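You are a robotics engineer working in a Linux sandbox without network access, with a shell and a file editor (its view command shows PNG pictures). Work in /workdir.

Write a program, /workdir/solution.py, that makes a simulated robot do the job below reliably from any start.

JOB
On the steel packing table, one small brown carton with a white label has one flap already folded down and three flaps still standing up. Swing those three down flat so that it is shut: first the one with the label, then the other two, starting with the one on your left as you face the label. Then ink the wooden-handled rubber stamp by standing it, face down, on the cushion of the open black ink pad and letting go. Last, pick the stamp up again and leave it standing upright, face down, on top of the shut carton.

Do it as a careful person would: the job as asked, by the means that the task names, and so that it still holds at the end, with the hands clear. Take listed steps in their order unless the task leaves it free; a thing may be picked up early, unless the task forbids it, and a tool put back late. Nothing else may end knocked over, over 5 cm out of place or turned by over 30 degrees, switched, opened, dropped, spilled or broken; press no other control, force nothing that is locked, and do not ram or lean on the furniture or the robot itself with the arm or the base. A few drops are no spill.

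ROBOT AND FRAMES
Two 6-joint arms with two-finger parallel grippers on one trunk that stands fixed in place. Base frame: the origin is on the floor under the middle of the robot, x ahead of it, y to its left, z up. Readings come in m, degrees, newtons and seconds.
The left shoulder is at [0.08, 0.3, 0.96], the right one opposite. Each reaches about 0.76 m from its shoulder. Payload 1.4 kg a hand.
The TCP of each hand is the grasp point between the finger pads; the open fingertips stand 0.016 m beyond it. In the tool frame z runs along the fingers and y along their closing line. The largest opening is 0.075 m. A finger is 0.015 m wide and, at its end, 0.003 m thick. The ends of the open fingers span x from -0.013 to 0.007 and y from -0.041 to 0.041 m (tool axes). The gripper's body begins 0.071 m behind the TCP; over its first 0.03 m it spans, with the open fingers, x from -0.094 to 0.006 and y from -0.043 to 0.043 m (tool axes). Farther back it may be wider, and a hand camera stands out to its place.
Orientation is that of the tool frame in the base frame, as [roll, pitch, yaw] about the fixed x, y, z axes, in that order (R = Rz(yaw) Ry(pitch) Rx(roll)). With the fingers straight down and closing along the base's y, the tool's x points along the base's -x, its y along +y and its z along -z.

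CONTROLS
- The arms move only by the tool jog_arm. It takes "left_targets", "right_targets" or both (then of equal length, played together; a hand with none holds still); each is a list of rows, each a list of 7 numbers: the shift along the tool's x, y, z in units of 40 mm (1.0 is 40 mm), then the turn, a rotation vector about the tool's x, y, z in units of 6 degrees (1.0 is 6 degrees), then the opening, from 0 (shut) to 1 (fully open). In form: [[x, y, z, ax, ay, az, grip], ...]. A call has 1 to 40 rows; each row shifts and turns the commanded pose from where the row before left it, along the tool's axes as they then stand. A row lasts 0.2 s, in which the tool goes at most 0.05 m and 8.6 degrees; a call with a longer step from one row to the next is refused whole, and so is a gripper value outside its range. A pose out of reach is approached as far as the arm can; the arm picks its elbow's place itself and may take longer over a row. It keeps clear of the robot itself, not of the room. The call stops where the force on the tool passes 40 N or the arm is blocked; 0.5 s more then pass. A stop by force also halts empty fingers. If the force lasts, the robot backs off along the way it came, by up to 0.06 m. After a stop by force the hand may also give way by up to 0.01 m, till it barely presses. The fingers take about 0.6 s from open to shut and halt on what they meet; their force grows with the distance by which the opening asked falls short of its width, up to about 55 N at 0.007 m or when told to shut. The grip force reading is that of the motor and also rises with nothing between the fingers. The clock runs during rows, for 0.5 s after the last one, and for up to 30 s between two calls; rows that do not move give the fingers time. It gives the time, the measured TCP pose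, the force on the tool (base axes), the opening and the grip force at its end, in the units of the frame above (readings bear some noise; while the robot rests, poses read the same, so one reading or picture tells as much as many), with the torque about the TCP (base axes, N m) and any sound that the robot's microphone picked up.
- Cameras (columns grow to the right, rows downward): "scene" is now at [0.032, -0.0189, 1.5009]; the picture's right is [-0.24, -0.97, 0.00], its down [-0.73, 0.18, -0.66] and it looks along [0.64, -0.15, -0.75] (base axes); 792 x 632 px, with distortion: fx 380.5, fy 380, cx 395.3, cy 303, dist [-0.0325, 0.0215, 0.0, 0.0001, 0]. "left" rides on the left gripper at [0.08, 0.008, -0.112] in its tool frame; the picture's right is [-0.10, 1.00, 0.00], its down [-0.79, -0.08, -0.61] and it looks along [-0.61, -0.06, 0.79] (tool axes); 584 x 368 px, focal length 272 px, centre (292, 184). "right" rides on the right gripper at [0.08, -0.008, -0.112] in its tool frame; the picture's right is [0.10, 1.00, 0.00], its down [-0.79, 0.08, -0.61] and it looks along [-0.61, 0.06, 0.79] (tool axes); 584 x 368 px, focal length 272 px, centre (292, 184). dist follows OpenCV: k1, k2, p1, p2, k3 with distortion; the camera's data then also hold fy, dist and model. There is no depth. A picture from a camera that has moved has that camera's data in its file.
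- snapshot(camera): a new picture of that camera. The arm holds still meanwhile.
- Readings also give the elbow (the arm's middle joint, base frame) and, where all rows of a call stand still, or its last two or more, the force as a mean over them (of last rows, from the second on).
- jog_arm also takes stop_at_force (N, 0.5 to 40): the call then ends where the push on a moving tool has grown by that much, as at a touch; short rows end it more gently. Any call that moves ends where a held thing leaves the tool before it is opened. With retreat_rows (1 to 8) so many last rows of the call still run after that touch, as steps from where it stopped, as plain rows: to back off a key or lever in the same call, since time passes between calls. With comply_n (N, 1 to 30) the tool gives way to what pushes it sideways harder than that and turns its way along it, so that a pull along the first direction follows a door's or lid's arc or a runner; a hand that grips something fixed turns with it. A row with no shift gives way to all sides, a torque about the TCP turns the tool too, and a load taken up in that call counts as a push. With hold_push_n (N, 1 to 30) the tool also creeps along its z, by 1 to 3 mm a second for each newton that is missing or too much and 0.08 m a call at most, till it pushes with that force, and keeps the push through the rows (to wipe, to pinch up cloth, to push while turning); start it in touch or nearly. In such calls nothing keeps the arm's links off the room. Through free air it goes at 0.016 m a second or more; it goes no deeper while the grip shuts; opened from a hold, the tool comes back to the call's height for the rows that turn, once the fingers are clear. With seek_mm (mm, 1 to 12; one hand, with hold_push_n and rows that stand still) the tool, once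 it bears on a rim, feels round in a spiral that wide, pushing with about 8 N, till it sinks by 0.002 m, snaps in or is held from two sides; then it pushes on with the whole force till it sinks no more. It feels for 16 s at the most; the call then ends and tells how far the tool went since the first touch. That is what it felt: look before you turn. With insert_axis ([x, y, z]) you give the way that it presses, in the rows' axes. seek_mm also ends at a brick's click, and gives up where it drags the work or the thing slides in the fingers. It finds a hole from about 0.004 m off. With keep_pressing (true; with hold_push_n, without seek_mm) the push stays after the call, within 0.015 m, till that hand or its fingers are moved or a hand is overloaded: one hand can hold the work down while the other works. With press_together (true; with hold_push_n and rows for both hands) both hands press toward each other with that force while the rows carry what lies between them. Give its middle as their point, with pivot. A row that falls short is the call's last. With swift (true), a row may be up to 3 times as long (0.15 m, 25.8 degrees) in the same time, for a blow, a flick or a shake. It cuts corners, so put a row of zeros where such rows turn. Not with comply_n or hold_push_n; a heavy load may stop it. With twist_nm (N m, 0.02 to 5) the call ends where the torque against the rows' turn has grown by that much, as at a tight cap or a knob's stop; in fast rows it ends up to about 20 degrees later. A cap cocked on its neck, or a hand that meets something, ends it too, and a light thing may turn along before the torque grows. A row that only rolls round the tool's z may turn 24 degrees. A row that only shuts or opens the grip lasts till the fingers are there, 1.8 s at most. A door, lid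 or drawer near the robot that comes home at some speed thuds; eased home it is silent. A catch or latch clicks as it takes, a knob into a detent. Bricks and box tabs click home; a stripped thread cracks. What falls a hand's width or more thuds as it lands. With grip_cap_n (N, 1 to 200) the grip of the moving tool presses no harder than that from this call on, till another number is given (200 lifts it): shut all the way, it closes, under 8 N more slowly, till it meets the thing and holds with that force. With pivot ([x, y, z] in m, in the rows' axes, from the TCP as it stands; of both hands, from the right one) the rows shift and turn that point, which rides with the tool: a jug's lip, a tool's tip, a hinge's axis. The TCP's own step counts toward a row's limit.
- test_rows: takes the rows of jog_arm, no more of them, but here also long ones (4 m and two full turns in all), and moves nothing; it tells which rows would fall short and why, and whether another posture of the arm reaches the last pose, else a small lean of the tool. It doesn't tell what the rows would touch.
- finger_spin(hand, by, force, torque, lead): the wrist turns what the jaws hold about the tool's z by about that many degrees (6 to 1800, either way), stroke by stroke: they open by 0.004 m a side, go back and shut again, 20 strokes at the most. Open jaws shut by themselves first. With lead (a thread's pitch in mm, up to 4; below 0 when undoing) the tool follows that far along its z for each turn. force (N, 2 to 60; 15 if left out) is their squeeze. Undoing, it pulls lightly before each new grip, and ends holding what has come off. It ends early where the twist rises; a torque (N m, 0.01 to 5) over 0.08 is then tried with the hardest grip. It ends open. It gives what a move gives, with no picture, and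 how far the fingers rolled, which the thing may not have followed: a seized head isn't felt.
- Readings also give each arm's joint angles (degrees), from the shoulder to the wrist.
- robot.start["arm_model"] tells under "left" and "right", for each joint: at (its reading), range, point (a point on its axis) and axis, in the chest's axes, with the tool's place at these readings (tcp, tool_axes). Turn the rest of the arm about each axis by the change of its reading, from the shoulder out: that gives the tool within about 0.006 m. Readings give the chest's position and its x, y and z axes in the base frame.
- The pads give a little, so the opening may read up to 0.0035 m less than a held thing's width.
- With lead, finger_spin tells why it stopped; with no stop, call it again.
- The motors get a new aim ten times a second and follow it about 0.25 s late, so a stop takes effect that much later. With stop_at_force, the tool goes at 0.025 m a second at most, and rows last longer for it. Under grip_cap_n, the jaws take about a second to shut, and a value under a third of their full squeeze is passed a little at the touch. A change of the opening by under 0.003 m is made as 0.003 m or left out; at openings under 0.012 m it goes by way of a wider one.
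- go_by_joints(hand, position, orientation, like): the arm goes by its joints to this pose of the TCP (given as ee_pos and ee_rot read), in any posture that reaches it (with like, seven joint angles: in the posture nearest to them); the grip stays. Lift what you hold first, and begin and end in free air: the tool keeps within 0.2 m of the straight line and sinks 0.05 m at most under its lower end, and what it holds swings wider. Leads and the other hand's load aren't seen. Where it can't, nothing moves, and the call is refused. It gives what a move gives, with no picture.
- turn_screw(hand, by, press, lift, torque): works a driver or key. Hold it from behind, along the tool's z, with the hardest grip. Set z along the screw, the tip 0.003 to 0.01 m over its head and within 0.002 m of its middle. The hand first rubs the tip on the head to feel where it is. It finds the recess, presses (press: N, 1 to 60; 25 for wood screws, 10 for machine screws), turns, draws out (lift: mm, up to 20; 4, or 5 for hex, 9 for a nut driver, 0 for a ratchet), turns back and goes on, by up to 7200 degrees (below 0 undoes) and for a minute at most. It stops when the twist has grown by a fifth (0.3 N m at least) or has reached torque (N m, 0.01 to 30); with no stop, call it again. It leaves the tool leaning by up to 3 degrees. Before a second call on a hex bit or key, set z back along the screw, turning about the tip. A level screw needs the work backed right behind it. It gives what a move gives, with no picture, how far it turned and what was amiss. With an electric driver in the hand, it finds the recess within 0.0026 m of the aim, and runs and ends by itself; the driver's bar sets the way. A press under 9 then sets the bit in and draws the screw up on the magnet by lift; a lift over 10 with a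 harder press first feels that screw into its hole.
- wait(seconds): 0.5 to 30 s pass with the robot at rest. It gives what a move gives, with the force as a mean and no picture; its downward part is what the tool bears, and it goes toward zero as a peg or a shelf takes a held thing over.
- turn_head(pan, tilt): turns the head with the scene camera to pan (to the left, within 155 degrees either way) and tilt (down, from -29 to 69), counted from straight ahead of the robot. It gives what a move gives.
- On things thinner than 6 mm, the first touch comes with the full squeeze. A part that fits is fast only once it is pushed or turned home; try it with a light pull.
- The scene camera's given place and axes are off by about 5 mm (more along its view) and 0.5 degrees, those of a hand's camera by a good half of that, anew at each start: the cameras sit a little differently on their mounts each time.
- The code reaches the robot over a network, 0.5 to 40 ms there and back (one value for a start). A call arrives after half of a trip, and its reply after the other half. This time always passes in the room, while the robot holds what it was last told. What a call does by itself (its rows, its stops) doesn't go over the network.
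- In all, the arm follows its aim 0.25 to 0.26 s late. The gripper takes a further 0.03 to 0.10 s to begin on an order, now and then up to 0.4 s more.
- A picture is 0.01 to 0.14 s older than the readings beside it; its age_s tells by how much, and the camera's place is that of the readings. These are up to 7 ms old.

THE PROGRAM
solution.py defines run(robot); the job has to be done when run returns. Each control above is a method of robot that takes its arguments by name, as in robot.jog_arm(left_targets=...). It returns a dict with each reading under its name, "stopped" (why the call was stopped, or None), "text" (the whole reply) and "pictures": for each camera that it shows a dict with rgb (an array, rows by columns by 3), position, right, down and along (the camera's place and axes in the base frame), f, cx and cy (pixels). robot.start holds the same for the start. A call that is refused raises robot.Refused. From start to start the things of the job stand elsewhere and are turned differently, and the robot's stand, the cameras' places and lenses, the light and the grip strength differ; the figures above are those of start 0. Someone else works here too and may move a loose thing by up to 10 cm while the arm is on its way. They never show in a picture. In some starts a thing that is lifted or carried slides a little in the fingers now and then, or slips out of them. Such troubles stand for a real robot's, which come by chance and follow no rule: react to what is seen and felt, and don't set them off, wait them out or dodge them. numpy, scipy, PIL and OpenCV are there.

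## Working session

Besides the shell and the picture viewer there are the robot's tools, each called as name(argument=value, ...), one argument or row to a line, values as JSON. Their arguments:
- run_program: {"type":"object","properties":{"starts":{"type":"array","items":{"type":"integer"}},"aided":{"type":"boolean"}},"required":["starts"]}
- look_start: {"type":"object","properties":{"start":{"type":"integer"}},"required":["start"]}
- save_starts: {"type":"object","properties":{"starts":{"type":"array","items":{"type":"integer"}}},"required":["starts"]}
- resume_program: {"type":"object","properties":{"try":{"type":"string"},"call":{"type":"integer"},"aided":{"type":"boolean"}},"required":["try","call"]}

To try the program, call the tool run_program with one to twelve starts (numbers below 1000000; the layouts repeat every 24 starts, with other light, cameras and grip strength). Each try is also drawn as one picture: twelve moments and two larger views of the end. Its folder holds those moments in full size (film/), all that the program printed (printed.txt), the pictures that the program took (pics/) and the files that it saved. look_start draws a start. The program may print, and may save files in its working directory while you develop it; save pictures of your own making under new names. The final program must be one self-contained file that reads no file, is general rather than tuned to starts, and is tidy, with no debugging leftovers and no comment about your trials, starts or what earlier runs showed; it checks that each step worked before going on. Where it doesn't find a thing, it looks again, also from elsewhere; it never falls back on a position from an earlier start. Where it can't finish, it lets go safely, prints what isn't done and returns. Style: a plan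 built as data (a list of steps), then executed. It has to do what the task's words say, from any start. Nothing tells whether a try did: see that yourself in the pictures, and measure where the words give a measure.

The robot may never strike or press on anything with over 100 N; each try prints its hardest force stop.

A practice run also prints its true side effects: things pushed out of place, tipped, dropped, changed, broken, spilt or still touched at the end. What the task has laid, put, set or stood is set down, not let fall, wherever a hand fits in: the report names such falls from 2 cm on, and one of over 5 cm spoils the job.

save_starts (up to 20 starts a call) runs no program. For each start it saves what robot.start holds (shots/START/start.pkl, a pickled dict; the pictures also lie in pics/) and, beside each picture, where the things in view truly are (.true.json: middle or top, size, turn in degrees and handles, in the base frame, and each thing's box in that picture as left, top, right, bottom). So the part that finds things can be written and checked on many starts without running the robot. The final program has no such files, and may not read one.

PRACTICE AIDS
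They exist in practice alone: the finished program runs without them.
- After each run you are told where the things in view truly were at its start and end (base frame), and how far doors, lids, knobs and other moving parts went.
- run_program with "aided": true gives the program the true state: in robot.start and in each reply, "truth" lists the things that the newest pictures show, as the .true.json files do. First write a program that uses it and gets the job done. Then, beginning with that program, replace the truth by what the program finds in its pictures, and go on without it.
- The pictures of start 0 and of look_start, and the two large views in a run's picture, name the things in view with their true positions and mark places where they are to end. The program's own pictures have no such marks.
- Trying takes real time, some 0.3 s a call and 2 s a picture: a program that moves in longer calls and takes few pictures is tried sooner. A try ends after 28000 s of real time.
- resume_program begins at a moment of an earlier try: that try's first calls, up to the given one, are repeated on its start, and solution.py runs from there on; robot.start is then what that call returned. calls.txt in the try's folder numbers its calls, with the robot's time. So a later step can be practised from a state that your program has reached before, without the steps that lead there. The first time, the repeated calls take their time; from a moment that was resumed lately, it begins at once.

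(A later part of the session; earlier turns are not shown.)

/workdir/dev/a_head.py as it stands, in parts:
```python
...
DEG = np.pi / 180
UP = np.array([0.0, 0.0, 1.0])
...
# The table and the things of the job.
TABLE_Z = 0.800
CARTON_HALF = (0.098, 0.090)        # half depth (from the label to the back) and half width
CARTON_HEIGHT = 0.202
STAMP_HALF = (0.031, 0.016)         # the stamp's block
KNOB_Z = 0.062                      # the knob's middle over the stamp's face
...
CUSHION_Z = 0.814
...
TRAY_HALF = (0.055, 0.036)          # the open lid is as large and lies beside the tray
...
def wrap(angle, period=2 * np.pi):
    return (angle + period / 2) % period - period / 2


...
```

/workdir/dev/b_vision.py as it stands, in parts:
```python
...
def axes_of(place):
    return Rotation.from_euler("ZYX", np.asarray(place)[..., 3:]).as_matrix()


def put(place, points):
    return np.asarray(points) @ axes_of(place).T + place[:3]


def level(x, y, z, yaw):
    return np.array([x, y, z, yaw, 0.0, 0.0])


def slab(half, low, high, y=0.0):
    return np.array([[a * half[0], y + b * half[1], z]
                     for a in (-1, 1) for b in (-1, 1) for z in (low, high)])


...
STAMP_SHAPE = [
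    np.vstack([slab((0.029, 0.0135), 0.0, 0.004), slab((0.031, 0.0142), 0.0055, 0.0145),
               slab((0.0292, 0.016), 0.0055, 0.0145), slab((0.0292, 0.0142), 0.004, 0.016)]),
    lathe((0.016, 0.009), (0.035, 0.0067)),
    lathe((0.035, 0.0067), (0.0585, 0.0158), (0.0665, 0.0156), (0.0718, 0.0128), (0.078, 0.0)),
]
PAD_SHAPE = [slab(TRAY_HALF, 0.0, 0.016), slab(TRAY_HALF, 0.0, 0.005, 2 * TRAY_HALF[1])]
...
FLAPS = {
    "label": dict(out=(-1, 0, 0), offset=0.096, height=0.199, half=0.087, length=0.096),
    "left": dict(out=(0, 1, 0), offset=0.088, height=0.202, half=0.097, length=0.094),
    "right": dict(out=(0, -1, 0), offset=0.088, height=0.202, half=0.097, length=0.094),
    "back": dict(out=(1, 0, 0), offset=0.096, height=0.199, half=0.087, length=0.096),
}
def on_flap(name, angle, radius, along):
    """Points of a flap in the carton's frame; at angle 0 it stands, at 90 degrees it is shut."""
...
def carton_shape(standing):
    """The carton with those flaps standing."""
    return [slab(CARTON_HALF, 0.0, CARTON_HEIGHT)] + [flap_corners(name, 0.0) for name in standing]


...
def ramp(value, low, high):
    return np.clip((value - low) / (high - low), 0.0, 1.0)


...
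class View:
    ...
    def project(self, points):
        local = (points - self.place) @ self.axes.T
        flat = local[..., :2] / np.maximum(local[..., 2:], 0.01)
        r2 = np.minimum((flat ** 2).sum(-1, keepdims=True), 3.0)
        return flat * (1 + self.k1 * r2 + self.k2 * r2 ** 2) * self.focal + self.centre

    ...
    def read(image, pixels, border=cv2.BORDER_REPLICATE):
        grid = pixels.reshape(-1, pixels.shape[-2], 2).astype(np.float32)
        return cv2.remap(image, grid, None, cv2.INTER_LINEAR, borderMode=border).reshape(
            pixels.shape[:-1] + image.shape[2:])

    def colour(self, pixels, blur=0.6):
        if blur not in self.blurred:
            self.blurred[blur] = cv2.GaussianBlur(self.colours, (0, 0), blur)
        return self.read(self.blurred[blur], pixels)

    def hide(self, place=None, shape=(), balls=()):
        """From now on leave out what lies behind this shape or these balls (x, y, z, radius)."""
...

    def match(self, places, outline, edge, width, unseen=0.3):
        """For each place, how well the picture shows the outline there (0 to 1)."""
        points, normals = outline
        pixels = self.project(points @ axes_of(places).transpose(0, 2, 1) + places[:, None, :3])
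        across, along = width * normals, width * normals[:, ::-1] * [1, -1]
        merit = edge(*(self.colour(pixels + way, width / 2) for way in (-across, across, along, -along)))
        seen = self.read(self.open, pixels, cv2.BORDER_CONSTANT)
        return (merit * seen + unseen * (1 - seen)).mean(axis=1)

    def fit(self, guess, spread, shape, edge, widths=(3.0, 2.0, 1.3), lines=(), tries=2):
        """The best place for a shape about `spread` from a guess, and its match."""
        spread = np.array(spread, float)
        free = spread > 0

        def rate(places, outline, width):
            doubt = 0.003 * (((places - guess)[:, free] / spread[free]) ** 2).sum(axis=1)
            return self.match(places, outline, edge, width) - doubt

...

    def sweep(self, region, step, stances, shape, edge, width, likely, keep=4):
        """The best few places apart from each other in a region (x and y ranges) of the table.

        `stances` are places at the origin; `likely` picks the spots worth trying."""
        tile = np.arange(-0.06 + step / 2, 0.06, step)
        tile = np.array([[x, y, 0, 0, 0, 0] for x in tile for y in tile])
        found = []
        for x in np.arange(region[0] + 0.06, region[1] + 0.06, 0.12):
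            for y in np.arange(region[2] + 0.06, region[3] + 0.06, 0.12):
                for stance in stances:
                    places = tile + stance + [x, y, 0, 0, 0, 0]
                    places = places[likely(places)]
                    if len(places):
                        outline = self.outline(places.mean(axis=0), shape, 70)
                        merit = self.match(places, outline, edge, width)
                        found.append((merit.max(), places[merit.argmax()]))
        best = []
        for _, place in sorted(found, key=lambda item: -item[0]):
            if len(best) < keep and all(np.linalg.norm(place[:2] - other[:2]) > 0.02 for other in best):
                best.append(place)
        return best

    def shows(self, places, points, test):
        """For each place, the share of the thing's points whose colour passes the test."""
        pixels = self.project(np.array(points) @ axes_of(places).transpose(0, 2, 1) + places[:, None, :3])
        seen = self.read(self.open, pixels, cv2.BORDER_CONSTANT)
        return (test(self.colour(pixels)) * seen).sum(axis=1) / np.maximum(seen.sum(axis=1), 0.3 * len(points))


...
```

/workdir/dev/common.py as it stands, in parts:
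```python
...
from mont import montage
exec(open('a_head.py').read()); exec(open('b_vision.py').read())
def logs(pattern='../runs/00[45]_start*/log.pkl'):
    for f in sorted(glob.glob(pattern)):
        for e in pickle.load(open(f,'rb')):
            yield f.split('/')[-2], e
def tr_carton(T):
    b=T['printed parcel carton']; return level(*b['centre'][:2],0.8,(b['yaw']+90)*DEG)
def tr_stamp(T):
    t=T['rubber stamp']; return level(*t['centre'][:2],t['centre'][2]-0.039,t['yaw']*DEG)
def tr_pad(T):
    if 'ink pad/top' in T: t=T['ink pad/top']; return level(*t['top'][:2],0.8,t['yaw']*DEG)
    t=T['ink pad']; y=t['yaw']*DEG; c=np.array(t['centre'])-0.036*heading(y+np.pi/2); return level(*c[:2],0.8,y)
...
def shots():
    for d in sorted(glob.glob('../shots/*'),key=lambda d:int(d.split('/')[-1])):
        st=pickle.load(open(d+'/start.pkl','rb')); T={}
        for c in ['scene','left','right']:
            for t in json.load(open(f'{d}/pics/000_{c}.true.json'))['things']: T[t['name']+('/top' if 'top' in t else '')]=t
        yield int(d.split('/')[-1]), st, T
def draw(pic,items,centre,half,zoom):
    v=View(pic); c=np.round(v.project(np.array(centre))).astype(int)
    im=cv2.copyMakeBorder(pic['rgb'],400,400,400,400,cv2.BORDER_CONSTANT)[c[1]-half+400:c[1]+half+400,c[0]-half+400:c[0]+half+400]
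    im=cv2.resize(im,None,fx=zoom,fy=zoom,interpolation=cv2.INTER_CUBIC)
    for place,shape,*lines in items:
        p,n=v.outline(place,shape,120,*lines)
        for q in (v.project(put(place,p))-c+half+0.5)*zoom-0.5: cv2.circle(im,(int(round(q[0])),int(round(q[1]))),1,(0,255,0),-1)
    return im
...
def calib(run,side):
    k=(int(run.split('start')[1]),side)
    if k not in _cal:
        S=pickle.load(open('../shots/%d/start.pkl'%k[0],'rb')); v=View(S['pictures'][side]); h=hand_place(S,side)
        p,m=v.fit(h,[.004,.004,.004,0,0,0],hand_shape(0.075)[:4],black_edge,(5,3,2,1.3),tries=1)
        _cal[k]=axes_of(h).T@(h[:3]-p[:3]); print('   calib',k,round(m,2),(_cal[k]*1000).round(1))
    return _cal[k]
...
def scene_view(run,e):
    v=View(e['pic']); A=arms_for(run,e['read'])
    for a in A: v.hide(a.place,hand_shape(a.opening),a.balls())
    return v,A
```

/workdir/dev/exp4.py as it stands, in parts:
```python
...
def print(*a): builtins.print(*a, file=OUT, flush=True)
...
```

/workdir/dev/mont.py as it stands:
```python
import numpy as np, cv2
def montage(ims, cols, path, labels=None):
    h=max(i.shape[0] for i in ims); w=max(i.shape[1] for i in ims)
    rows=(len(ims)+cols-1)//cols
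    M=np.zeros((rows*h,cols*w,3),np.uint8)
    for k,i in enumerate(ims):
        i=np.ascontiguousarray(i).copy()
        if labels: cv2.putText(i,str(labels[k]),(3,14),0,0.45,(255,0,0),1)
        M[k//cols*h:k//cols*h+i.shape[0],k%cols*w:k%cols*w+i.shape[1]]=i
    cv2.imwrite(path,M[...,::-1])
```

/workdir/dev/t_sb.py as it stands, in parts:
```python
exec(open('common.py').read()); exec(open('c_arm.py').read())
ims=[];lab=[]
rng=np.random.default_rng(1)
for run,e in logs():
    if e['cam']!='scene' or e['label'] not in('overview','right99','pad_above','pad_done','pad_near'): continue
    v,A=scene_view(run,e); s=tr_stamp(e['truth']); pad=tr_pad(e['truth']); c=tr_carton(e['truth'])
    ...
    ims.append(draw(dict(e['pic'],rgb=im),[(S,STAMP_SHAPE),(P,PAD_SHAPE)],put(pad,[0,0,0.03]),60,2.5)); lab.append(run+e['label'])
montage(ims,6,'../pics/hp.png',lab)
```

View /workdir/pics/hp.png

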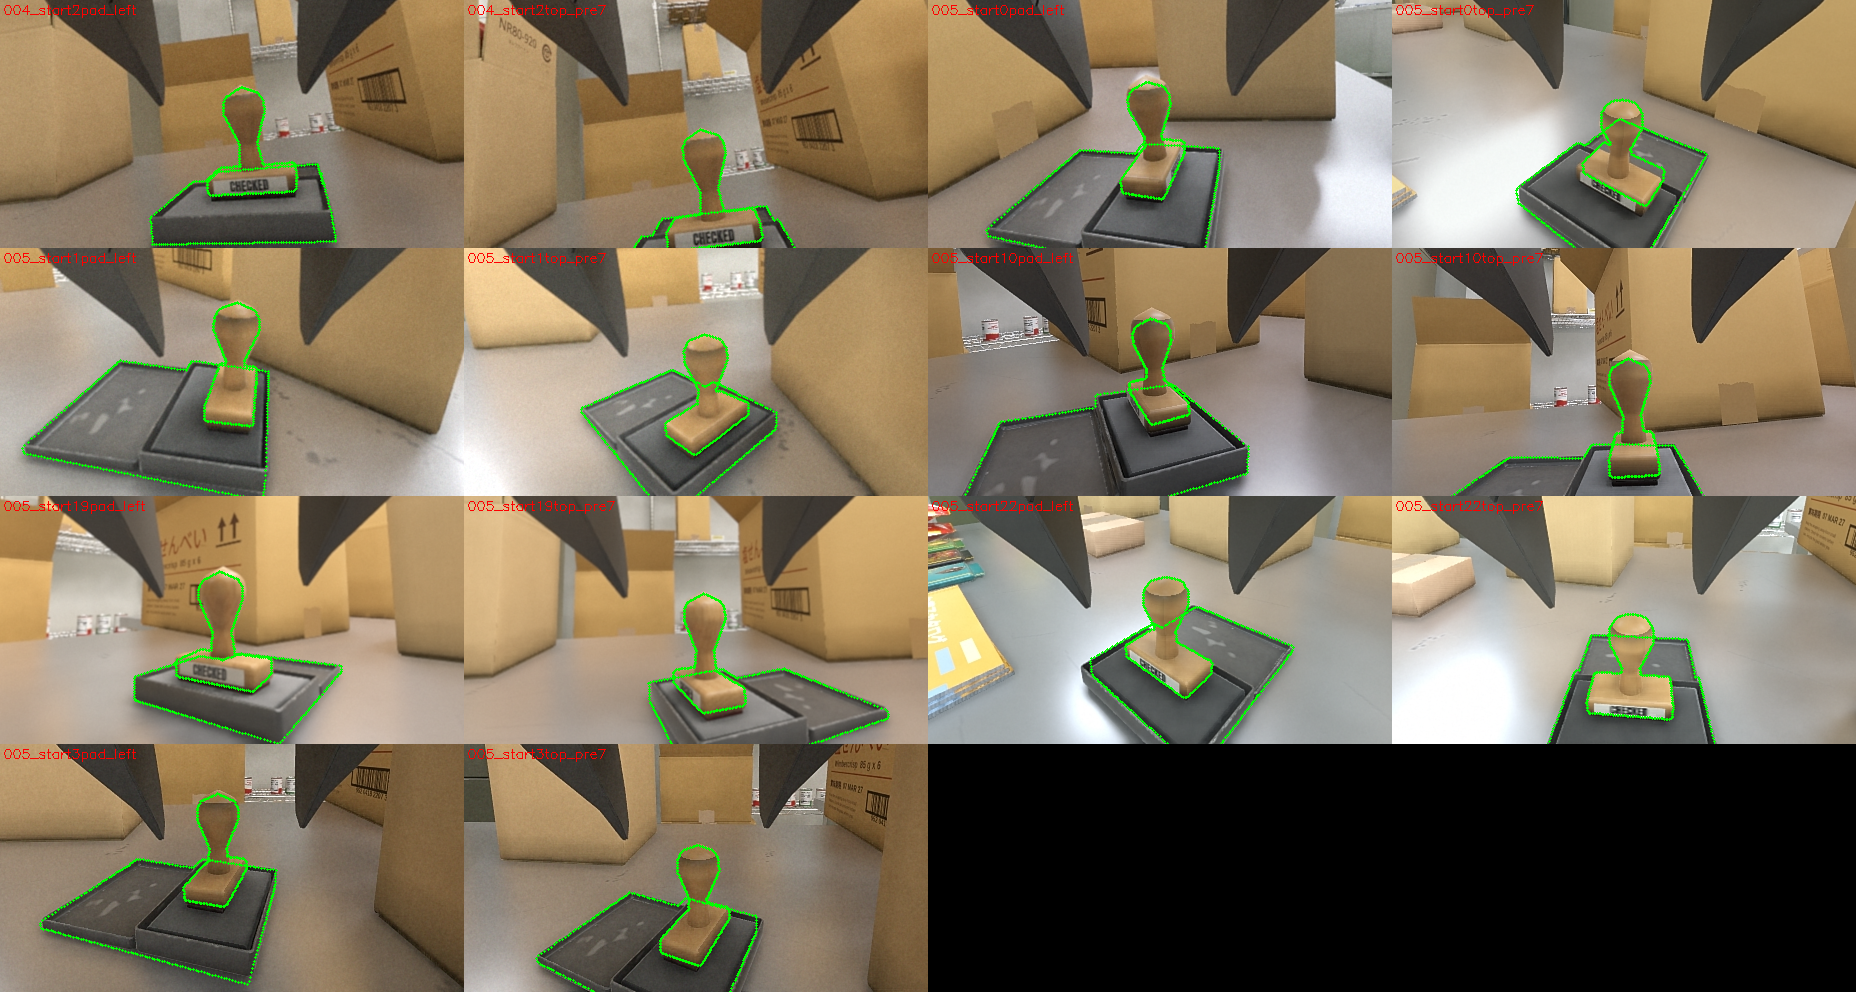

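```bash
cd /workdir/dev; sed -i "s|in logs():|in logs('../runs/005_start*/log.pkl'):|" t_sb.py; python t_sb.py
```

```text
005_start0 pad 0.72 [ -2. -12.] carton 0.38 [  0. -13.] [ -2. -13.]
    pad_near stamp 0.37 [8. 1.] yaw -2 tilt 2 pad 0.61 [-1.  0.]
    pad_above stamp 0.39 [7. 1.] yaw -1 tilt 2 pad 0.60 [-1. -0.]
    pad_done stamp 0.54 [-2.  0.] yaw -0 tilt 0 pad 0.72 [-0.  0.]
005_start1 pad 0.54 [ 8. -2.] carton 0.52 [ 9. -4.] [ 6. -4.]
    pad_near stamp 0.52 [-7. -5.] yaw 2 tilt 12 pad 0.47 [-0. -1.]
    pad_above stamp 0.55 [-7. -4.] yaw -0 tilt 11 pad 0.51 [-2. -1.]
    pad_done stamp 0.69 [-2. -1.] yaw -1 tilt 0 pad 0.54 [ 0. -0.]
005_start10 pad 0.64 [-13.   6.] carton 0.42 [-6.  5.] [-8.  5.]
    pad_near stamp 0.53 [-2. -1.] yaw 0 tilt 2 pad 0.57 [-0. -0.]
    pad_above stamp 0.53 [-2. -0.] yaw -1 tilt 2 pad 0.47 [ 0. -1.]
    pad_done stamp 0.66 [-0. -1.] yaw 2 tilt 0 pad 0.60 [1. 0.]
005_start19 pad 0.61 [ 1. -1.] carton 0.47 [ 7. -0.] [ 6. -1.]
    pad_near stamp 0.46 [-1. -2.] yaw 1 tilt 3 pad 0.57 [ 0. -1.]
    pad_above stamp 0.47 [-0. -3.] yaw 0 tilt 3 pad 0.56 [0. 0.]
    pad_done stamp 0.67 [-1. -1.] yaw 1 tilt 0 pad 0.59 [ 0. -0.]
005_start22 pad 0.65 [3. 4.] carton 0.46 [7. 2.] [1. 1.]
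    pad_near stamp 0.43 [-4. -0.] yaw 3 tilt 5 pad 0.51 [-2.  1.]
    pad_above stamp 0.44 [-6. -1.] yaw -1 tilt 5 pad 0.53 [-1.  1.]
    pad_done stamp 0.58 [-1.  0.] yaw -1 tilt 0 pad 0.61 [0. 0.]
005_start3 pad 0.57 [4. 0.] carton 0.49 [ 7. -0.] [ 4. -0.]
    pad_near stamp 0.58 [-2. -2.] yaw 1 tilt 1 pad 0.50 [-0. -1.]
    pad_above stamp 0.57 [-2. -1.] yaw 1 tilt 1 pad 0.42 [-0. -1.]
    pad_done stamp 0.67 [-1. -0.] yaw 3 tilt 0 pad 0.52 [ 1. -0.]
```

View /workdir/pics/hp.png

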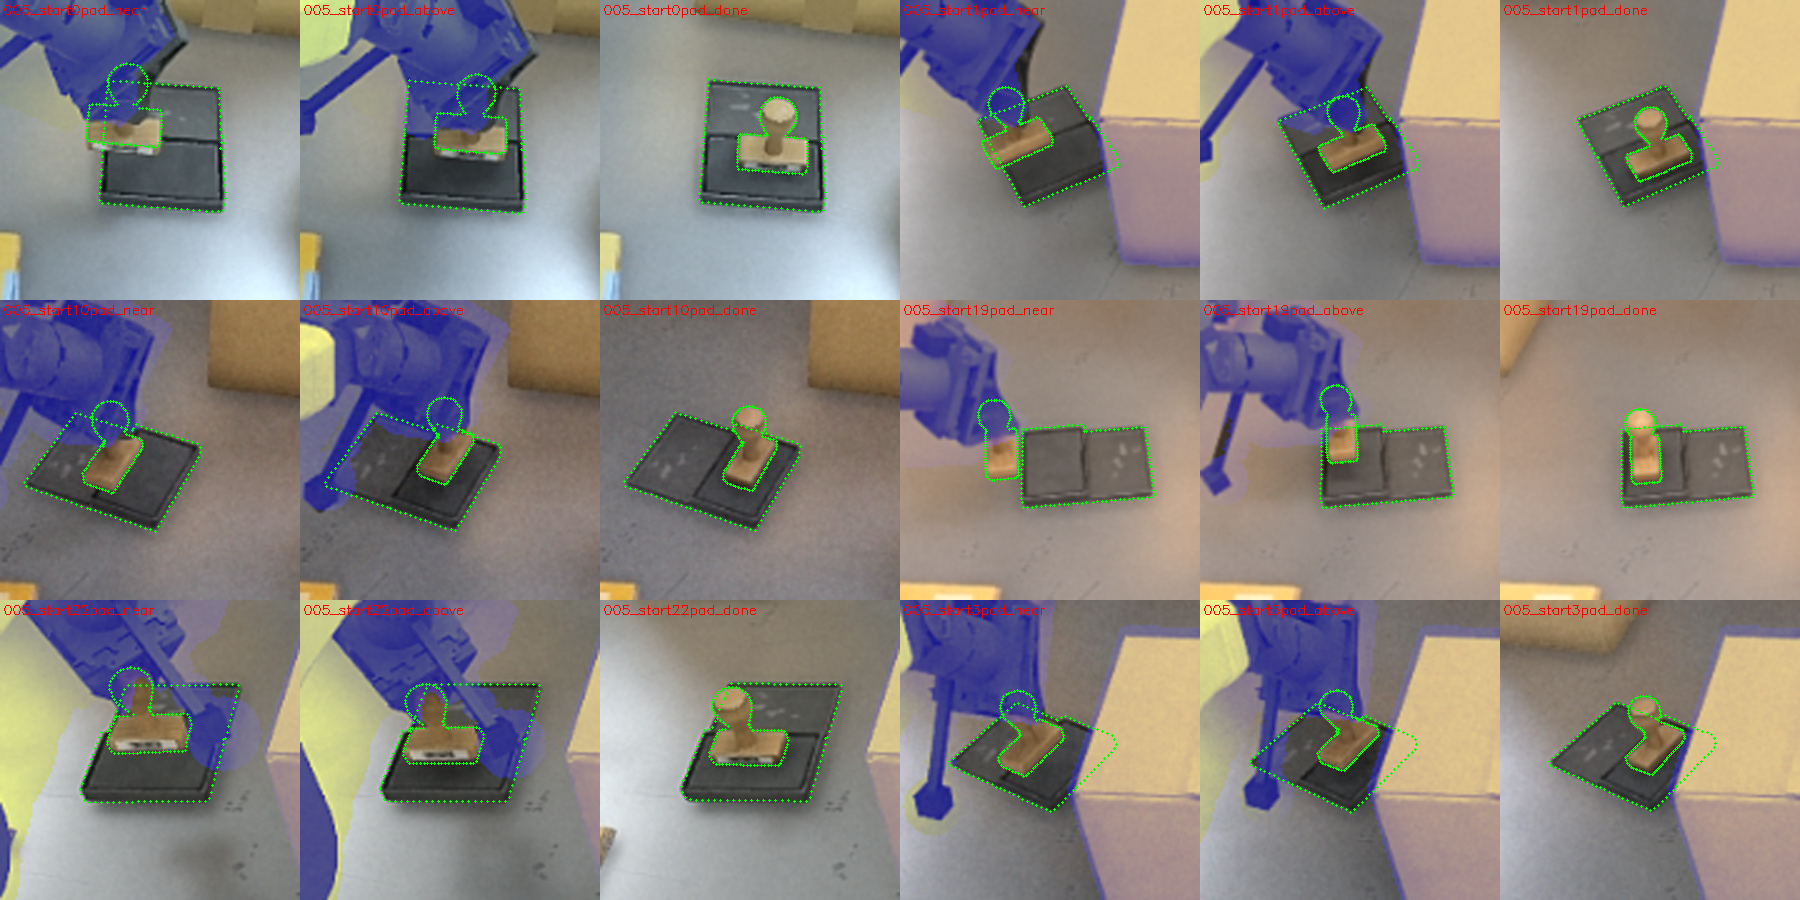

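```bash
cd /workdir/dev
python - <<'E'
s=open('b_vision.py').read()
a=s.index('    def match(self'); b=s.index('    def fit(self')
s=s[:a]+'''    def merits(self, places, outline, edge, width):
        """For each place and point of the outline: how well an edge shows there, and if it is in view."""
        points, normals = outline
        pixels = self.project(points @ axes_of(places).transpose(0, 2, 1) + places[:, None, :3])
        across, along = width * normals, width * normals[:, ::-1] * [1, -1]
        merit = edge(*(self.colour(pixels + way, width / 2) for way in (-across, across, along, -along)))
        return merit, self.read(self.open, pixels, cv2.BORDER_CONSTANT)

    def match(self, places, outline, edge, width):
        """For each place, how well the picture shows the outline there (0 to 1)."""
        merit, seen = self.merits(places, outline, edge, width)
        return (merit * seen + 0.3 * (1 - seen)).mean(axis=1)

'''+s[b:]
a=s.index('    def sweep(self')
s=s[:a]+'''    def fit_about(self, pivot, guess, shape, edge, widths):
        """Like fit, for a hand's camera, which errs by shifts and by turns about a point near the hand."""
        local = (pivot - guess[:3]) @ axes_of(guess)
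        spread = [0.014, 0.014, 0.014, 5 * DEG, 3.5 * DEG, 3.5 * DEG]
        place, match = self.fit(np.r_[pivot, guess[3:]], spread, [part - local for part in shape],
                                edge, widths, tries=4)
        return np.r_[put(place, -local), place[3:]], match

'''+s[a:]
a=s.index('    def shows(self')
s=s[:a]+'''    def sample(self, places, points):
        """For each place, the colours at the thing's points, and which of them are in view."""
        pixels = self.project(np.array(points) @ axes_of(places).transpose(0, 2, 1) + places[:, None, :3])
        return self.colour(pixels), self.read(self.open, pixels, cv2.BORDER_CONSTANT)

    def shows(self, places, points, test):
        """For each place, the share of the thing's points whose colour passes the test."""
        colours, seen = self.sample(places, points)
        return (test(colours) * seen).sum(axis=1) / np.maximum(seen.sum(axis=1), 0.3 * len(points))

    def lightness(self, place, points, percentile):
        colours, seen = self.sample(place[None], points)
        return np.percentile(colours[seen > 0.5, 0], percentile) if seen.sum() > 5 else np.nan

    def kept(self, earlier, place, shape, edge):
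        """The share of a thing's edges that still show where an earlier view showed them."""
        outline = self.outline(place, shape, 300)
        before, was_seen = earlier.merits(place[None], outline, edge, 2.0)
        now, seen = self.merits(place[None], outline, edge, 2.0)
        weight = before * was_seen * seen
        return ((weight * (now > 0.5 * before)).sum() + 5) / (weight.sum() + 5)
'''
open('b_vision.py','w').write(s)
E
cat > b2_find.py <<'E'


# ---------------------------------------------------------------- finding the things

def grid(xs, ys, z, count=14):
    return [[x, y, z] for x in np.linspace(*xs, count) for y in np.linspace(*ys, count)]


def around(place, reach):
    return place[0] - reach, place[0] + reach, place[1] - reach, place[1] + reach


def best_of(fits, least, last=None):
    """The place with the best match, if that is good enough; an unmoved thing is a little likelier."""
    def rate(fit):
        return fit[1] + 0.05 * (last is not None and np.linalg.norm(fit[0][:3] - last[:3]) < 0.01)

    best = max(fits, key=rate, default=None)
    return best[0] if best and rate(best) >= least else None


def is_brown(colour):
    return (colour[..., 1] > 0.27) & (colour[..., 1] < 1.05)


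def label_contrast(view, carton):
    """How much darker the print on the standing flap is than the card above and below it."""
    def band(*radii):
        return np.vstack([on_flap("label", 0.0, radius, np.linspace(-0.07, 0.07, 40)) for radius in radii])

    return np.nan_to_num(view.lightness(carton, band(0.012, 0.078), 25)
                         - view.lightness(carton, band(0.051, 0.055, 0.059), 25))


def find_carton(view, standing, last):
    shape = carton_shape(standing)
    x, y = CARTON_HALF
    front = [[-x, across, z] for across in (-0.07, 0, 0.07) for z in (0.02, 0.1, 0.18)]
    table = [[-x - 0.05, across, 0] for across in (-0.07, 0, 0.07)]
    creases = [] if "label" in standing else [np.array([[u, v, CARTON_HEIGHT], [u, -v, CARTON_HEIGHT]])
                                              for u, v in ((-x, y), (x, 0.06))]

    def likely(places):
        return (view.shows(places, front, is_brown) > 0.7) & (view.shows(places, table, is_brown) < 0.7)

    def fit(guess):
        place, match = view.fit(guess, [0.006, 0.006, 0, 1.5 * DEG, 0, 0], shape, brown_edge, lines=creases)
        if last is None:
            match -= 0.2 * ramp(label_contrast(view, place), 0.15, 0.03)
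        return place, match

    region, yaw = (CARTON_AREA, 0.0) if last is None else (around(last, 0.12), last[3])
    stances = [level(0, 0, TABLE_Z, yaw + turn) for turn in np.arange(-30, 31, 7.5) * DEG]
    guesses = view.sweep(region, 0.008, stances, shape, brown_edge, 3.0, likely, 4)
    return best_of([fit(guess) for guess in guesses + ([] if last is None else [last])], 0.3, last)


def find_pad(view, last):
    face = grid((-0.04, 0.04), (-0.02, 0.09), 0.01, 4)
    dark = np.median(view.colours[..., 0]) - 0.2

    def likely(places):
        return view.shows(places, face, lambda colour: (colour[..., 0] < dark) & (colour[..., 1] < 0.35)) > 0.7

    def fit(guess):
        return view.fit(guess, [0.005, 0.005, 0, 4 * DEG, 0, 0], PAD_SHAPE, black_edge, (2.5, 1.8, 1.3))

    def fit_either_way(guess):
        """The lid is told from the cushion by its lighter face."""
        place, match = fit(guess)
        lid = view.lightness(place, grid((-0.04, 0.04), (0.052, 0.092), 0.003), 90)
        cushion = view.lightness(place, grid((-0.04, 0.04), (-0.02, 0.02), CUSHION_Z - TABLE_Z), 90)
        if cushion > lid:
            return fit(level(*put(place, [0, 2 * TRAY_HALF[1], 0]), wrap(place[3] + np.pi)))
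        return place, match

    stances = [level(0, 0, TABLE_Z, yaw) for yaw in np.arange(0, 360, 10) * DEG]
    guesses = view.sweep(WORK_AREA if last is None else around(last, 0.15), 0.006, stances,
                         PAD_SHAPE, black_edge, 2.5, likely, 5)
    return best_of([fit_either_way(guess) for guess in guesses] + ([] if last is None else [fit(last)]), 0.42, last)


def fit_stamp(view, guess, spread=0.004, edge=brown_edge):
    return view.fit(guess, [spread, spread, 0, 8 * DEG, 0, 0], STAMP_SHAPE, edge,
                    (max(2.0, 350 * spread), 2.0, 1.5, 1.1), tries=3)


def stamp_fits(view, region, height):
    """Likely places of the stamp standing at that height, with their matches."""
    wood = [[0, 0, KNOB_Z], [0.018, 0, 0.016], [-0.018, 0, 0.016], [0, 0, 0.04]]
    stances = [level(0, 0, height, yaw) for yaw in np.arange(0, 180, 15) * DEG]
    guesses = view.sweep(region, 0.004, stances, STAMP_SHAPE, brown_edge, 2.0,
                         lambda places: view.shows(places, wood, is_brown) > 0.7)
    return [fit_stamp(view, guess) for guess in guesses]


def slit_shows(view, carton, span, doubt):
    """Whether the black line shows that opens between the label flap and the back flap as they lie level.

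    It is looked for over that span across the carton, up to `doubt` from where it is expected."""
    share = np.linspace(0.0, 1.0, 50)
    points = put(carton, [[0.0, y, FLAPS["back"]["height"]] for y in np.linspace(*span, len(share))])
    scale = view.focal[1] / np.linalg.norm(points.mean(axis=0) - view.place)
    kernel = np.ones((int(0.011 * scale) * 2 + 1, 1), np.uint8)
    black = cv2.morphologyEx(view.colours[..., 0], cv2.MORPH_BLACKHAT, kernel)
    black = cv2.dilate(black, np.ones((2, 1), np.uint8))
    shifts = np.arange(-doubt * scale, doubt * scale, 0.7)
    lines = np.array([a + (b - a) * share for a in shifts for b in shifts if abs(a - b) < 0.8 * doubt * scale])
    pixels = view.project(points) + lines[..., None] * [0, 1]
    seen = view.read(view.open, pixels, cv2.BORDER_CONSTANT)
    hits = ((view.read(black, pixels) > 0.25) * seen).sum(axis=1)
    return (hits / np.maximum(seen.sum(axis=1), 0.6 * len(share))).max()


def side_flap_angle(view, carton, name):
    """How far a side flap is folded, by its rear edge."""
    rear = FLAPS[name]["half"] * np.cross(UP, FLAPS[name]["out"])[0]

    def match(angle):
        line = on_flap(name, angle, np.array([0.02, 0.085]), rear)
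        return view.match(carton[None], view.outline(carton, [], 40, [line]), any_edge, 1.3)[0]

    return max(np.arange(40, 95) * DEG, key=match)
E
cat >> a_head.py <<'E'
E
python - <<'E'
s=open('a_head.py').read()
s=s.replace('''TABLE_Z = 0.800
''','''TABLE_Z = 0.800
WORK_AREA = (0.28, 0.92, -0.52, 0.68)       # x and y ranges in which things are looked for
CARTON_AREA = (0.38, 0.86, -0.48, 0.48)
''')
open('a_head.py','w').write(s)
s=open('common.py').read()
s=s.replace("exec(open('b_vision.py').read())","exec(open('b_vision.py').read()); exec(open('b2_find.py').read()); exec(open('c_arm.py').read()); exec(open('d_geom.py').read())")
open('common.py','w').write(s)
E
cat > t_scene.py <<'E'
exec(open('common.py').read())
_b=best_of
def best_of(fits,least,last=None):
    global R
    R=sorted(fits,key=lambda f:-f[1]); return _b(fits,least,last)
def show(tag,v,T):
    t=time.time(); o=[tag]
    def rep(n,p,tr,per):
        if p is None: o.append(n+' NONE %s'%np.round([r[1] for r in R],2)); return tr
        rest=[(b,a) for a,b in R if np.linalg.norm(a[:2]-p[:2])>0.02]
        o.append('%s %.2f/%.2f%s %s %.0f'%(n,R[0][1],rest[0][0] if rest else 0,(rest[0][1]-tr)[:2].round(2) if rest and rest[0][0]>0.36 else '',((p-tr)[:2]*1000).round().astype(int),wrap(p[3]-tr[3],per)/DEG)); return p
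    c=rep('C',find_carton(v,['label','left','right'],None),tr_carton(T),2*np.pi); o.append('%.2f'%label_contrast(v,c))
    v.hide(c,carton_shape(['label','left','right']))
    rep('P',find_pad(v,None),tr_pad(T),2*np.pi); rep('S',best_of(stamp_fits(v,WORK_AREA,0.8),0.42),tr_stamp(T),np.pi)
    print(*o,'%.1fs'%(time.time()-t),sep=' | ',flush=True)
if sys.argv[1]=='a':
  for run,e in logs():
    if e['label']=='overview': show(run,scene_view(run,e)[0],e['truth'])
for s,st,T in shots():
    if (s<8)==(sys.argv[1]=='a'): show(s,scene_view('start%d'%s,dict(pic=st['pictures']['scene'],read=st))[0],T)
E
(python t_scene.py a > /tmp/a.txt 2>&1 &  python t_scene.py b > /tmp/b.txt 2>&1; wait); cat /tmp/a.txt /tmp/b.txt
```

```text
004_start2 | C 0.41/0.33 [-13  -8] -1 | 0.22 | P 0.65/0.35 [-19 -11] 1 | S 0.58/0.44[-0.1   0.21] [-17  -9] -2 | 15.4s
005_start0 | C 0.45/0.12 [ -2 -12] -0 | 0.19 | P 0.72/0.00 [ -2 -12] -1 | S 0.54/0.41[-0.05  0.19] [ -4 -11] 3 | 17.9s
005_start1 | C 0.51/0.03 [ 6 -4] -0 | 0.26 | P 0.55/0.35 [ 8 -3] 0 | S 0.67/0.38[0.03 0.16] [ 3 -3] 2 | 16.7s
005_start10 | C 0.50/0.07 [-8  5] 0 | 0.21 | P 0.64/0.31 [-12   6] 0 | S 0.64/0.41[-0.13  0.1 ] [-12   5] -3 | 17.3s
005_start19 | C 0.51/0.08 [6 0] -0 | 0.20 | P 0.62/0.30 [ 1 -1] -0 | S 0.50/0.39[-0.11  0.09] [ 1 -1] 2 | 17.4s
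005_start22 | C 0.53/0.26 [1 1] -1 | 0.34 | P 0.65/0.37[0.02 0.02] [3 4] -0 | S 0.74/0.41[ 0.54 -0.19] [-1  3] 2 | 19.6s
005_start3 | C 0.56/0.24 [4 0] -0 | 0.26 | P 0.53/0.39[-0.02 -0.06] [5 0] 0 | S 0.70/0.38[-0.06  0.17] [ 2 -1] 3 | 14.0s
0 | C 0.48/0.10 [ -4 -10] -1 | 0.21 | P 0.71/0.37[0.02 0.47] [ -6 -11] -1 | S 0.56/0.39[-0.05  0.2 ] [-7 -9] 4 | 13.0s
1 | C 0.51/0.08 [ 7 -4] -0 | 0.25 | P 0.46/0.29 [ 8 -2] -1 | S 0.51/0.40[0.03 0.17] [ 4 -3] -1 | 14.1s
2 | C 0.38/0.33 [-17   3] 7 | 0.23 | P 0.66/0.40[-0.27  0.07] [-19 -11] 0 | S 0.56/0.36[-0.12  0.36] [-17  -9] -3 | 13.1s
3 | C 0.57/0.15 [4 0] -0 | 0.22 | P NONE [0.42 0.42 0.36 0.35 0.32] | S NONE [0.34 0.3  0.28 0.27] | 13.4s
4 | C NONE [0.27 0.09 0.06 0.02] | 0.20 | P 0.66/0.36 [10 -2] 1 | S 0.63/0.40[-0.04  0.21] [10 -2] -1 | 13.3s
5 | C 0.51/0.23 [11 -4] -0 | 0.22 | P 0.45/0.38[-0.01  0.04] [11 -6] -0 | S NONE [0.38 0.36 0.33 0.32] | 13.1s
6 | C 0.47/0.21 [2 2] -1 | 0.30 | P 0.63/0.39[ 0.03 -0.01] [7 3] -1 | S NONE [0.39 0.36 0.36 0.35] | 16.8s
7 | C 0.49/0.08 [5 6] -0 | 0.27 | P 0.44/0.43[ 0.05 -0.05] [4 9] 1 | S NONE [0.38 0.36 0.35 0.34] | 22.4s
8 | C 0.51/0.09 [4 6] 1 | 0.24 | P 0.49/0.35 [ 66 -15] 179 | S NONE [0.37 0.34 0.32 0.32] | 17.9s
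9 | C 0.52/0.34 [-1  5] 1 | 0.24 | P 0.68/0.38[-0.19  0.25] [-2  1] 0 | S 0.46/0.38[-0.01  0.22] [-2  2] -2 | 17.0s
10 | C 0.45/0.10 [-8  8] -0 | 0.12 | P 0.64/0.41[-0.36 -0.43] [-12   8] -0 | S 0.63/0.41[-0.13  0.1 ] [-11   7] -3 | 16.4s
11 | C 0.49/0.21 [-7  4] -1 | 0.23 | P 0.61/0.32 [-11   5] -1 | S 0.69/0.43[0.07 0.08] [-11   3] -1 | 17.4s
12 | C 0.51/0.23 [10 -1] -0 | 0.27 | P 0.68/0.33 [ 9 -1] -1 | S NONE [0.39 0.39 0.38 0.34] | 18.1s
13 | C 0.33/0.10 [9 8] 0 | 0.07 | P 0.57/0.34 [4 8] 1 | S 0.60/0.35 [6 6] -4 | 16.9s
14 | C 0.48/0.12 [6 0] 0 | 0.21 | P 0.64/0.32 [8 5] 0 | S 0.63/0.43[-0.04  0.24] [4 2] -2 | 13.6s
15 | C 0.44/0.11 [-1 12] -0 | 0.16 | P 0.65/0.36[ 0.21 -0.55] [-2 14] 0 | S 0.53/0.43[-0.04  0.15] [-4 11] -1 | 13.5s
16 | C 0.51/0.29 [ 6 -6] 0 | 0.17 | P 0.66/0.40[-0.02  0.22] [ 4 -6] 0 | S 0.67/0.43[-0.01  0.2 ] [ 4 -7] -2 | 16.9s
17 | C 0.44/0.11 [3 4] -1 | 0.18 | P 0.45/0.36[ 0.05 -0.  ] [ 2 10] -0 | S 0.44/0.39[-0.17  0.17] [-153  155] 39 | 13.1s
18 | C 0.43/0.38[ 0.   -0.02] [7 4] 0 | 0.22 | P 0.52/0.39[0.02 0.01] [-1  3] -0 | S 0.58/0.43[-0.11  0.11] [-1  2] 4 | 11.9s
19 | C 0.53/0.08 [ 6 -2] -1 | 0.17 | P 0.62/0.35 [ 2 -2] 0 | S 0.50/0.40[-0.11  0.08] [ 2 -2] -2 | 12.6s
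20 | C 0.49/0.03 [13  5] 0 | 0.24 | P NONE [0.38 0.37 0.36 0.35 0.34] | S 0.49/0.40[-0.01  0.19] [8 7] -0 | 14.0s
21 | C 0.54/0.26 [3 7] -0 | 0.30 | P NONE [0.35 0.35 0.35 0.33 0.31] | S NONE [0.37 0.34 0.33 0.32] | 19.9s
22 | C 0.52/0.28 [ 3 -2] -1 | 0.33 | P NONE [0.33 0.32 0.31 0.31 0.28] | S 0.57/0.39[0.02 0.01] [1 0] 2 | 19.3s
23 | C 0.46/0.06 [12 -5] 0 | 0.24 | P 0.64/0.36 [12 -2] -1 | S 0.64/0.42[-0.08  0.07] [10 -2] 3 | 19.1s
```

```bash
cd /workdir/dev; cat > m4.py <<'E'
exec(open('common.py').read())
ims=[];lab=[]
for s,st,T in shots():
    if s not in (2,4,13,18): continue
    pic=st['pictures']['scene']; v=scene_view('start%d'%s,dict(pic=pic,read=st))[0]; c=tr_carton(T)
    sh=carton_shape(['label','left','right'])
    p,m=v.fit(c,[.012,.012,0,1*DEG,0,0],sh,brown_edge,(5,3,2,1.3),tries=4); print(s,m,(p-c).round(3),label_contrast(v,p), v.match(p[None],v.outline(p,sh,70),brown_edge,3.0))
    im=pic['rgb'].copy(); im[v.open<0.5,2]=140
    ims.append(draw(dict(pic,rgb=im),[(p,sh)],put(c,[0,0,0.15]),110,2.1));lab.append(s)
montage(ims,4,'../pics/hp.png',lab)
E
python m4.py
```

```text
2 0.40886793 [-0.014 -0.007 -0.    -0.007  0.     0.   ] 0.19064713 [0.48125437]
4 0.46685782 [ 0.014  0.002 -0.    -0.002  0.     0.   ] 0.034528732 [0.57319826]
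13 0.4649664 [ 0.009  0.008 -0.     0.006  0.     0.   ] 0.08167791 [0.5592438]
18 0.43161303 [ 0.007  0.004 -0.     0.004  0.     0.   ] 0.21562481 [0.49988177]
```

View /workdir/pics/hp.png

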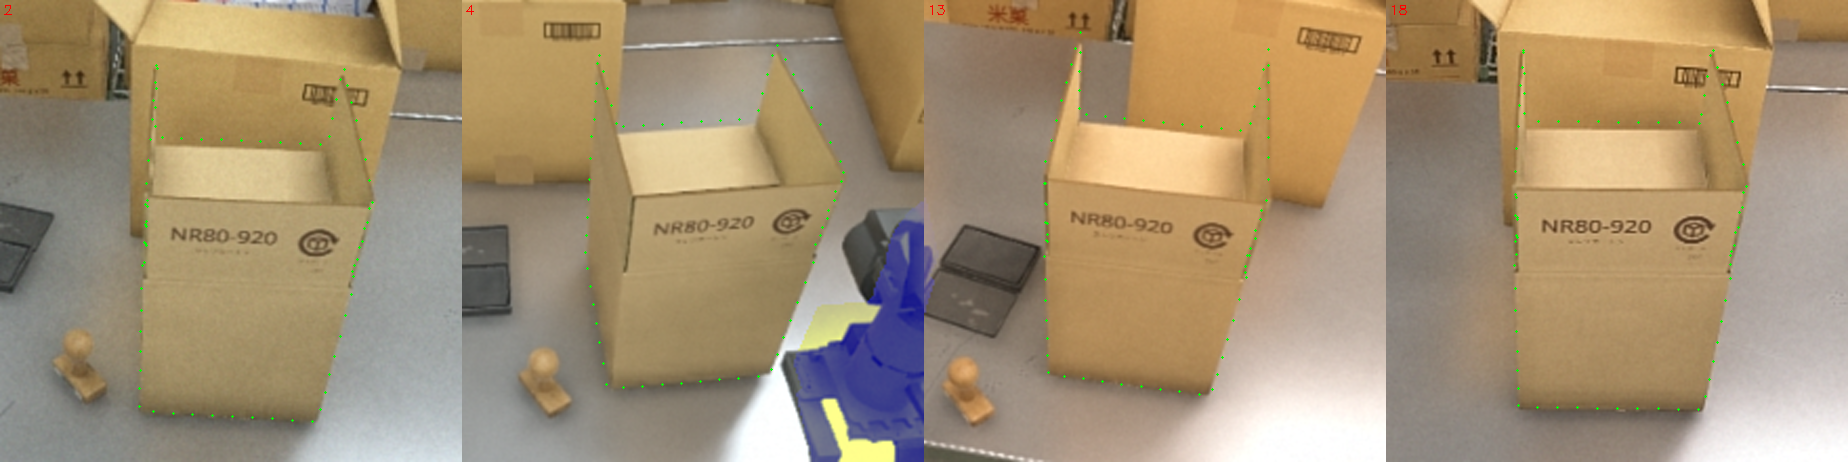

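```bash
cd /workdir/dev; cat > m8.py <<'E'
exec(open('common.py').read())
def model(q,standing):
    hx,hy,H,hl,hs,sx,ly,lo,so=q/1000
    sh=[slab((hx,hy),0,H)]; lines=[]
    if 'label' in standing:
        sh.append(np.array([[-hx,y,H] for y in (-ly,ly)]+[[-hx-lo,y,hl] for y in (ly,-ly)])); lines.append(np.array([[-hx-lo,y,hl] for y in (-0.07,0.07)]))
    else: lines.append(np.array([[-hx,y,H] for y in (-hy,hy)]))
    for n,s in (('left',1),('right',-1)):
        if n in standing: sh.append(np.array([[x,s*(hy-0.001),H] for x in (-sx,sx)]+[[x,s*(hy+so),hs] for x in (sx,-sx)]))
    lines.append(np.array([[hx,y,H] for y in (-0.06,0.06)]))
    return sh,lines
D=[]
for s,st,T in shots():
    v=scene_view('start%d'%s,dict(pic=st['pictures']['scene'],read=st))[0]; D.append([v,tr_carton(T),None,['label','left','right']])
for run,e in logs('../runs/005_start*/log.pkl'):
    st={'overview':['label','left','right'],'label93':['left','right'],'right99':[]}.get(e['label'])
    if st is not None: D.append([scene_view(run,e)[0],tr_carton(e['truth']),None,st])
q=np.array([98,90,199,295,291,97,87,2.5,0.])
for it in range(2):
    off=[];M=[]
    for d in D:
        sh,li=model(q,d[3]); d[2],m=d[0].fit(d[1] if d[2] is None else d[2],[.012,.012,0,1*DEG,0,0] if it==0 else [.003,.003,0,.5*DEG,0,0],sh,brown_edge,(5,3,2,1.3) if it==0 else (2,1.3),lines=li,tries=2); M.append(m); off.append(d[2]-d[1])
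    off=np.array(off); print(np.round(np.percentile(M,[0,10,50,100]),2),(off.mean(0)*1000).round(1),(off.std(0)*1000).round(1),flush=True)
    def cost(z):
        t=0
        for d in D:
            sh,li=model(z[:9],d[3]); p=d[2]+[z[9]/1000,0,0,0,0,0]; t+=d[0].match(p[None],d[0].outline(p,sh,200,li),brown_edge,1.3)[0]
        return -t/len(D)
    r=optimize.minimize(cost,np.r_[q,0],method='Nelder-Mead',options=dict(maxfev=450,initial_simplex=np.r_[q,0]+np.vstack([np.zeros(10),-2*np.eye(10)]))); q=r.x[:9]; print(r.x.round(1),r.fun,flush=True)
E
time python m8.py
```

```text
[0.35 0.44 0.49 0.55] [ 2.8  0.2 -0.   0.5  0.   0. ] [6.4 5.8 0.  6.1 0.  0. ]
[9.720e+01 8.960e+01 1.980e+02 2.938e+02 2.921e+02 9.580e+01 8.790e+01
 3.200e+00 8.000e-01 1.000e-01] -0.49676063656806946
[0.36 0.46 0.51 0.56] [ 2.8  0.3 -0.   1.   0.   0. ] [6.5 5.7 0.  6.3 0.  0. ]
[ 96.8  89.7 198.  293.  292.4  95.3  88.2   3.1   0.9   0. ] -0.5012696385383606
real	2m16.522s
user	1m50.207s
sys	0m26.435s
```

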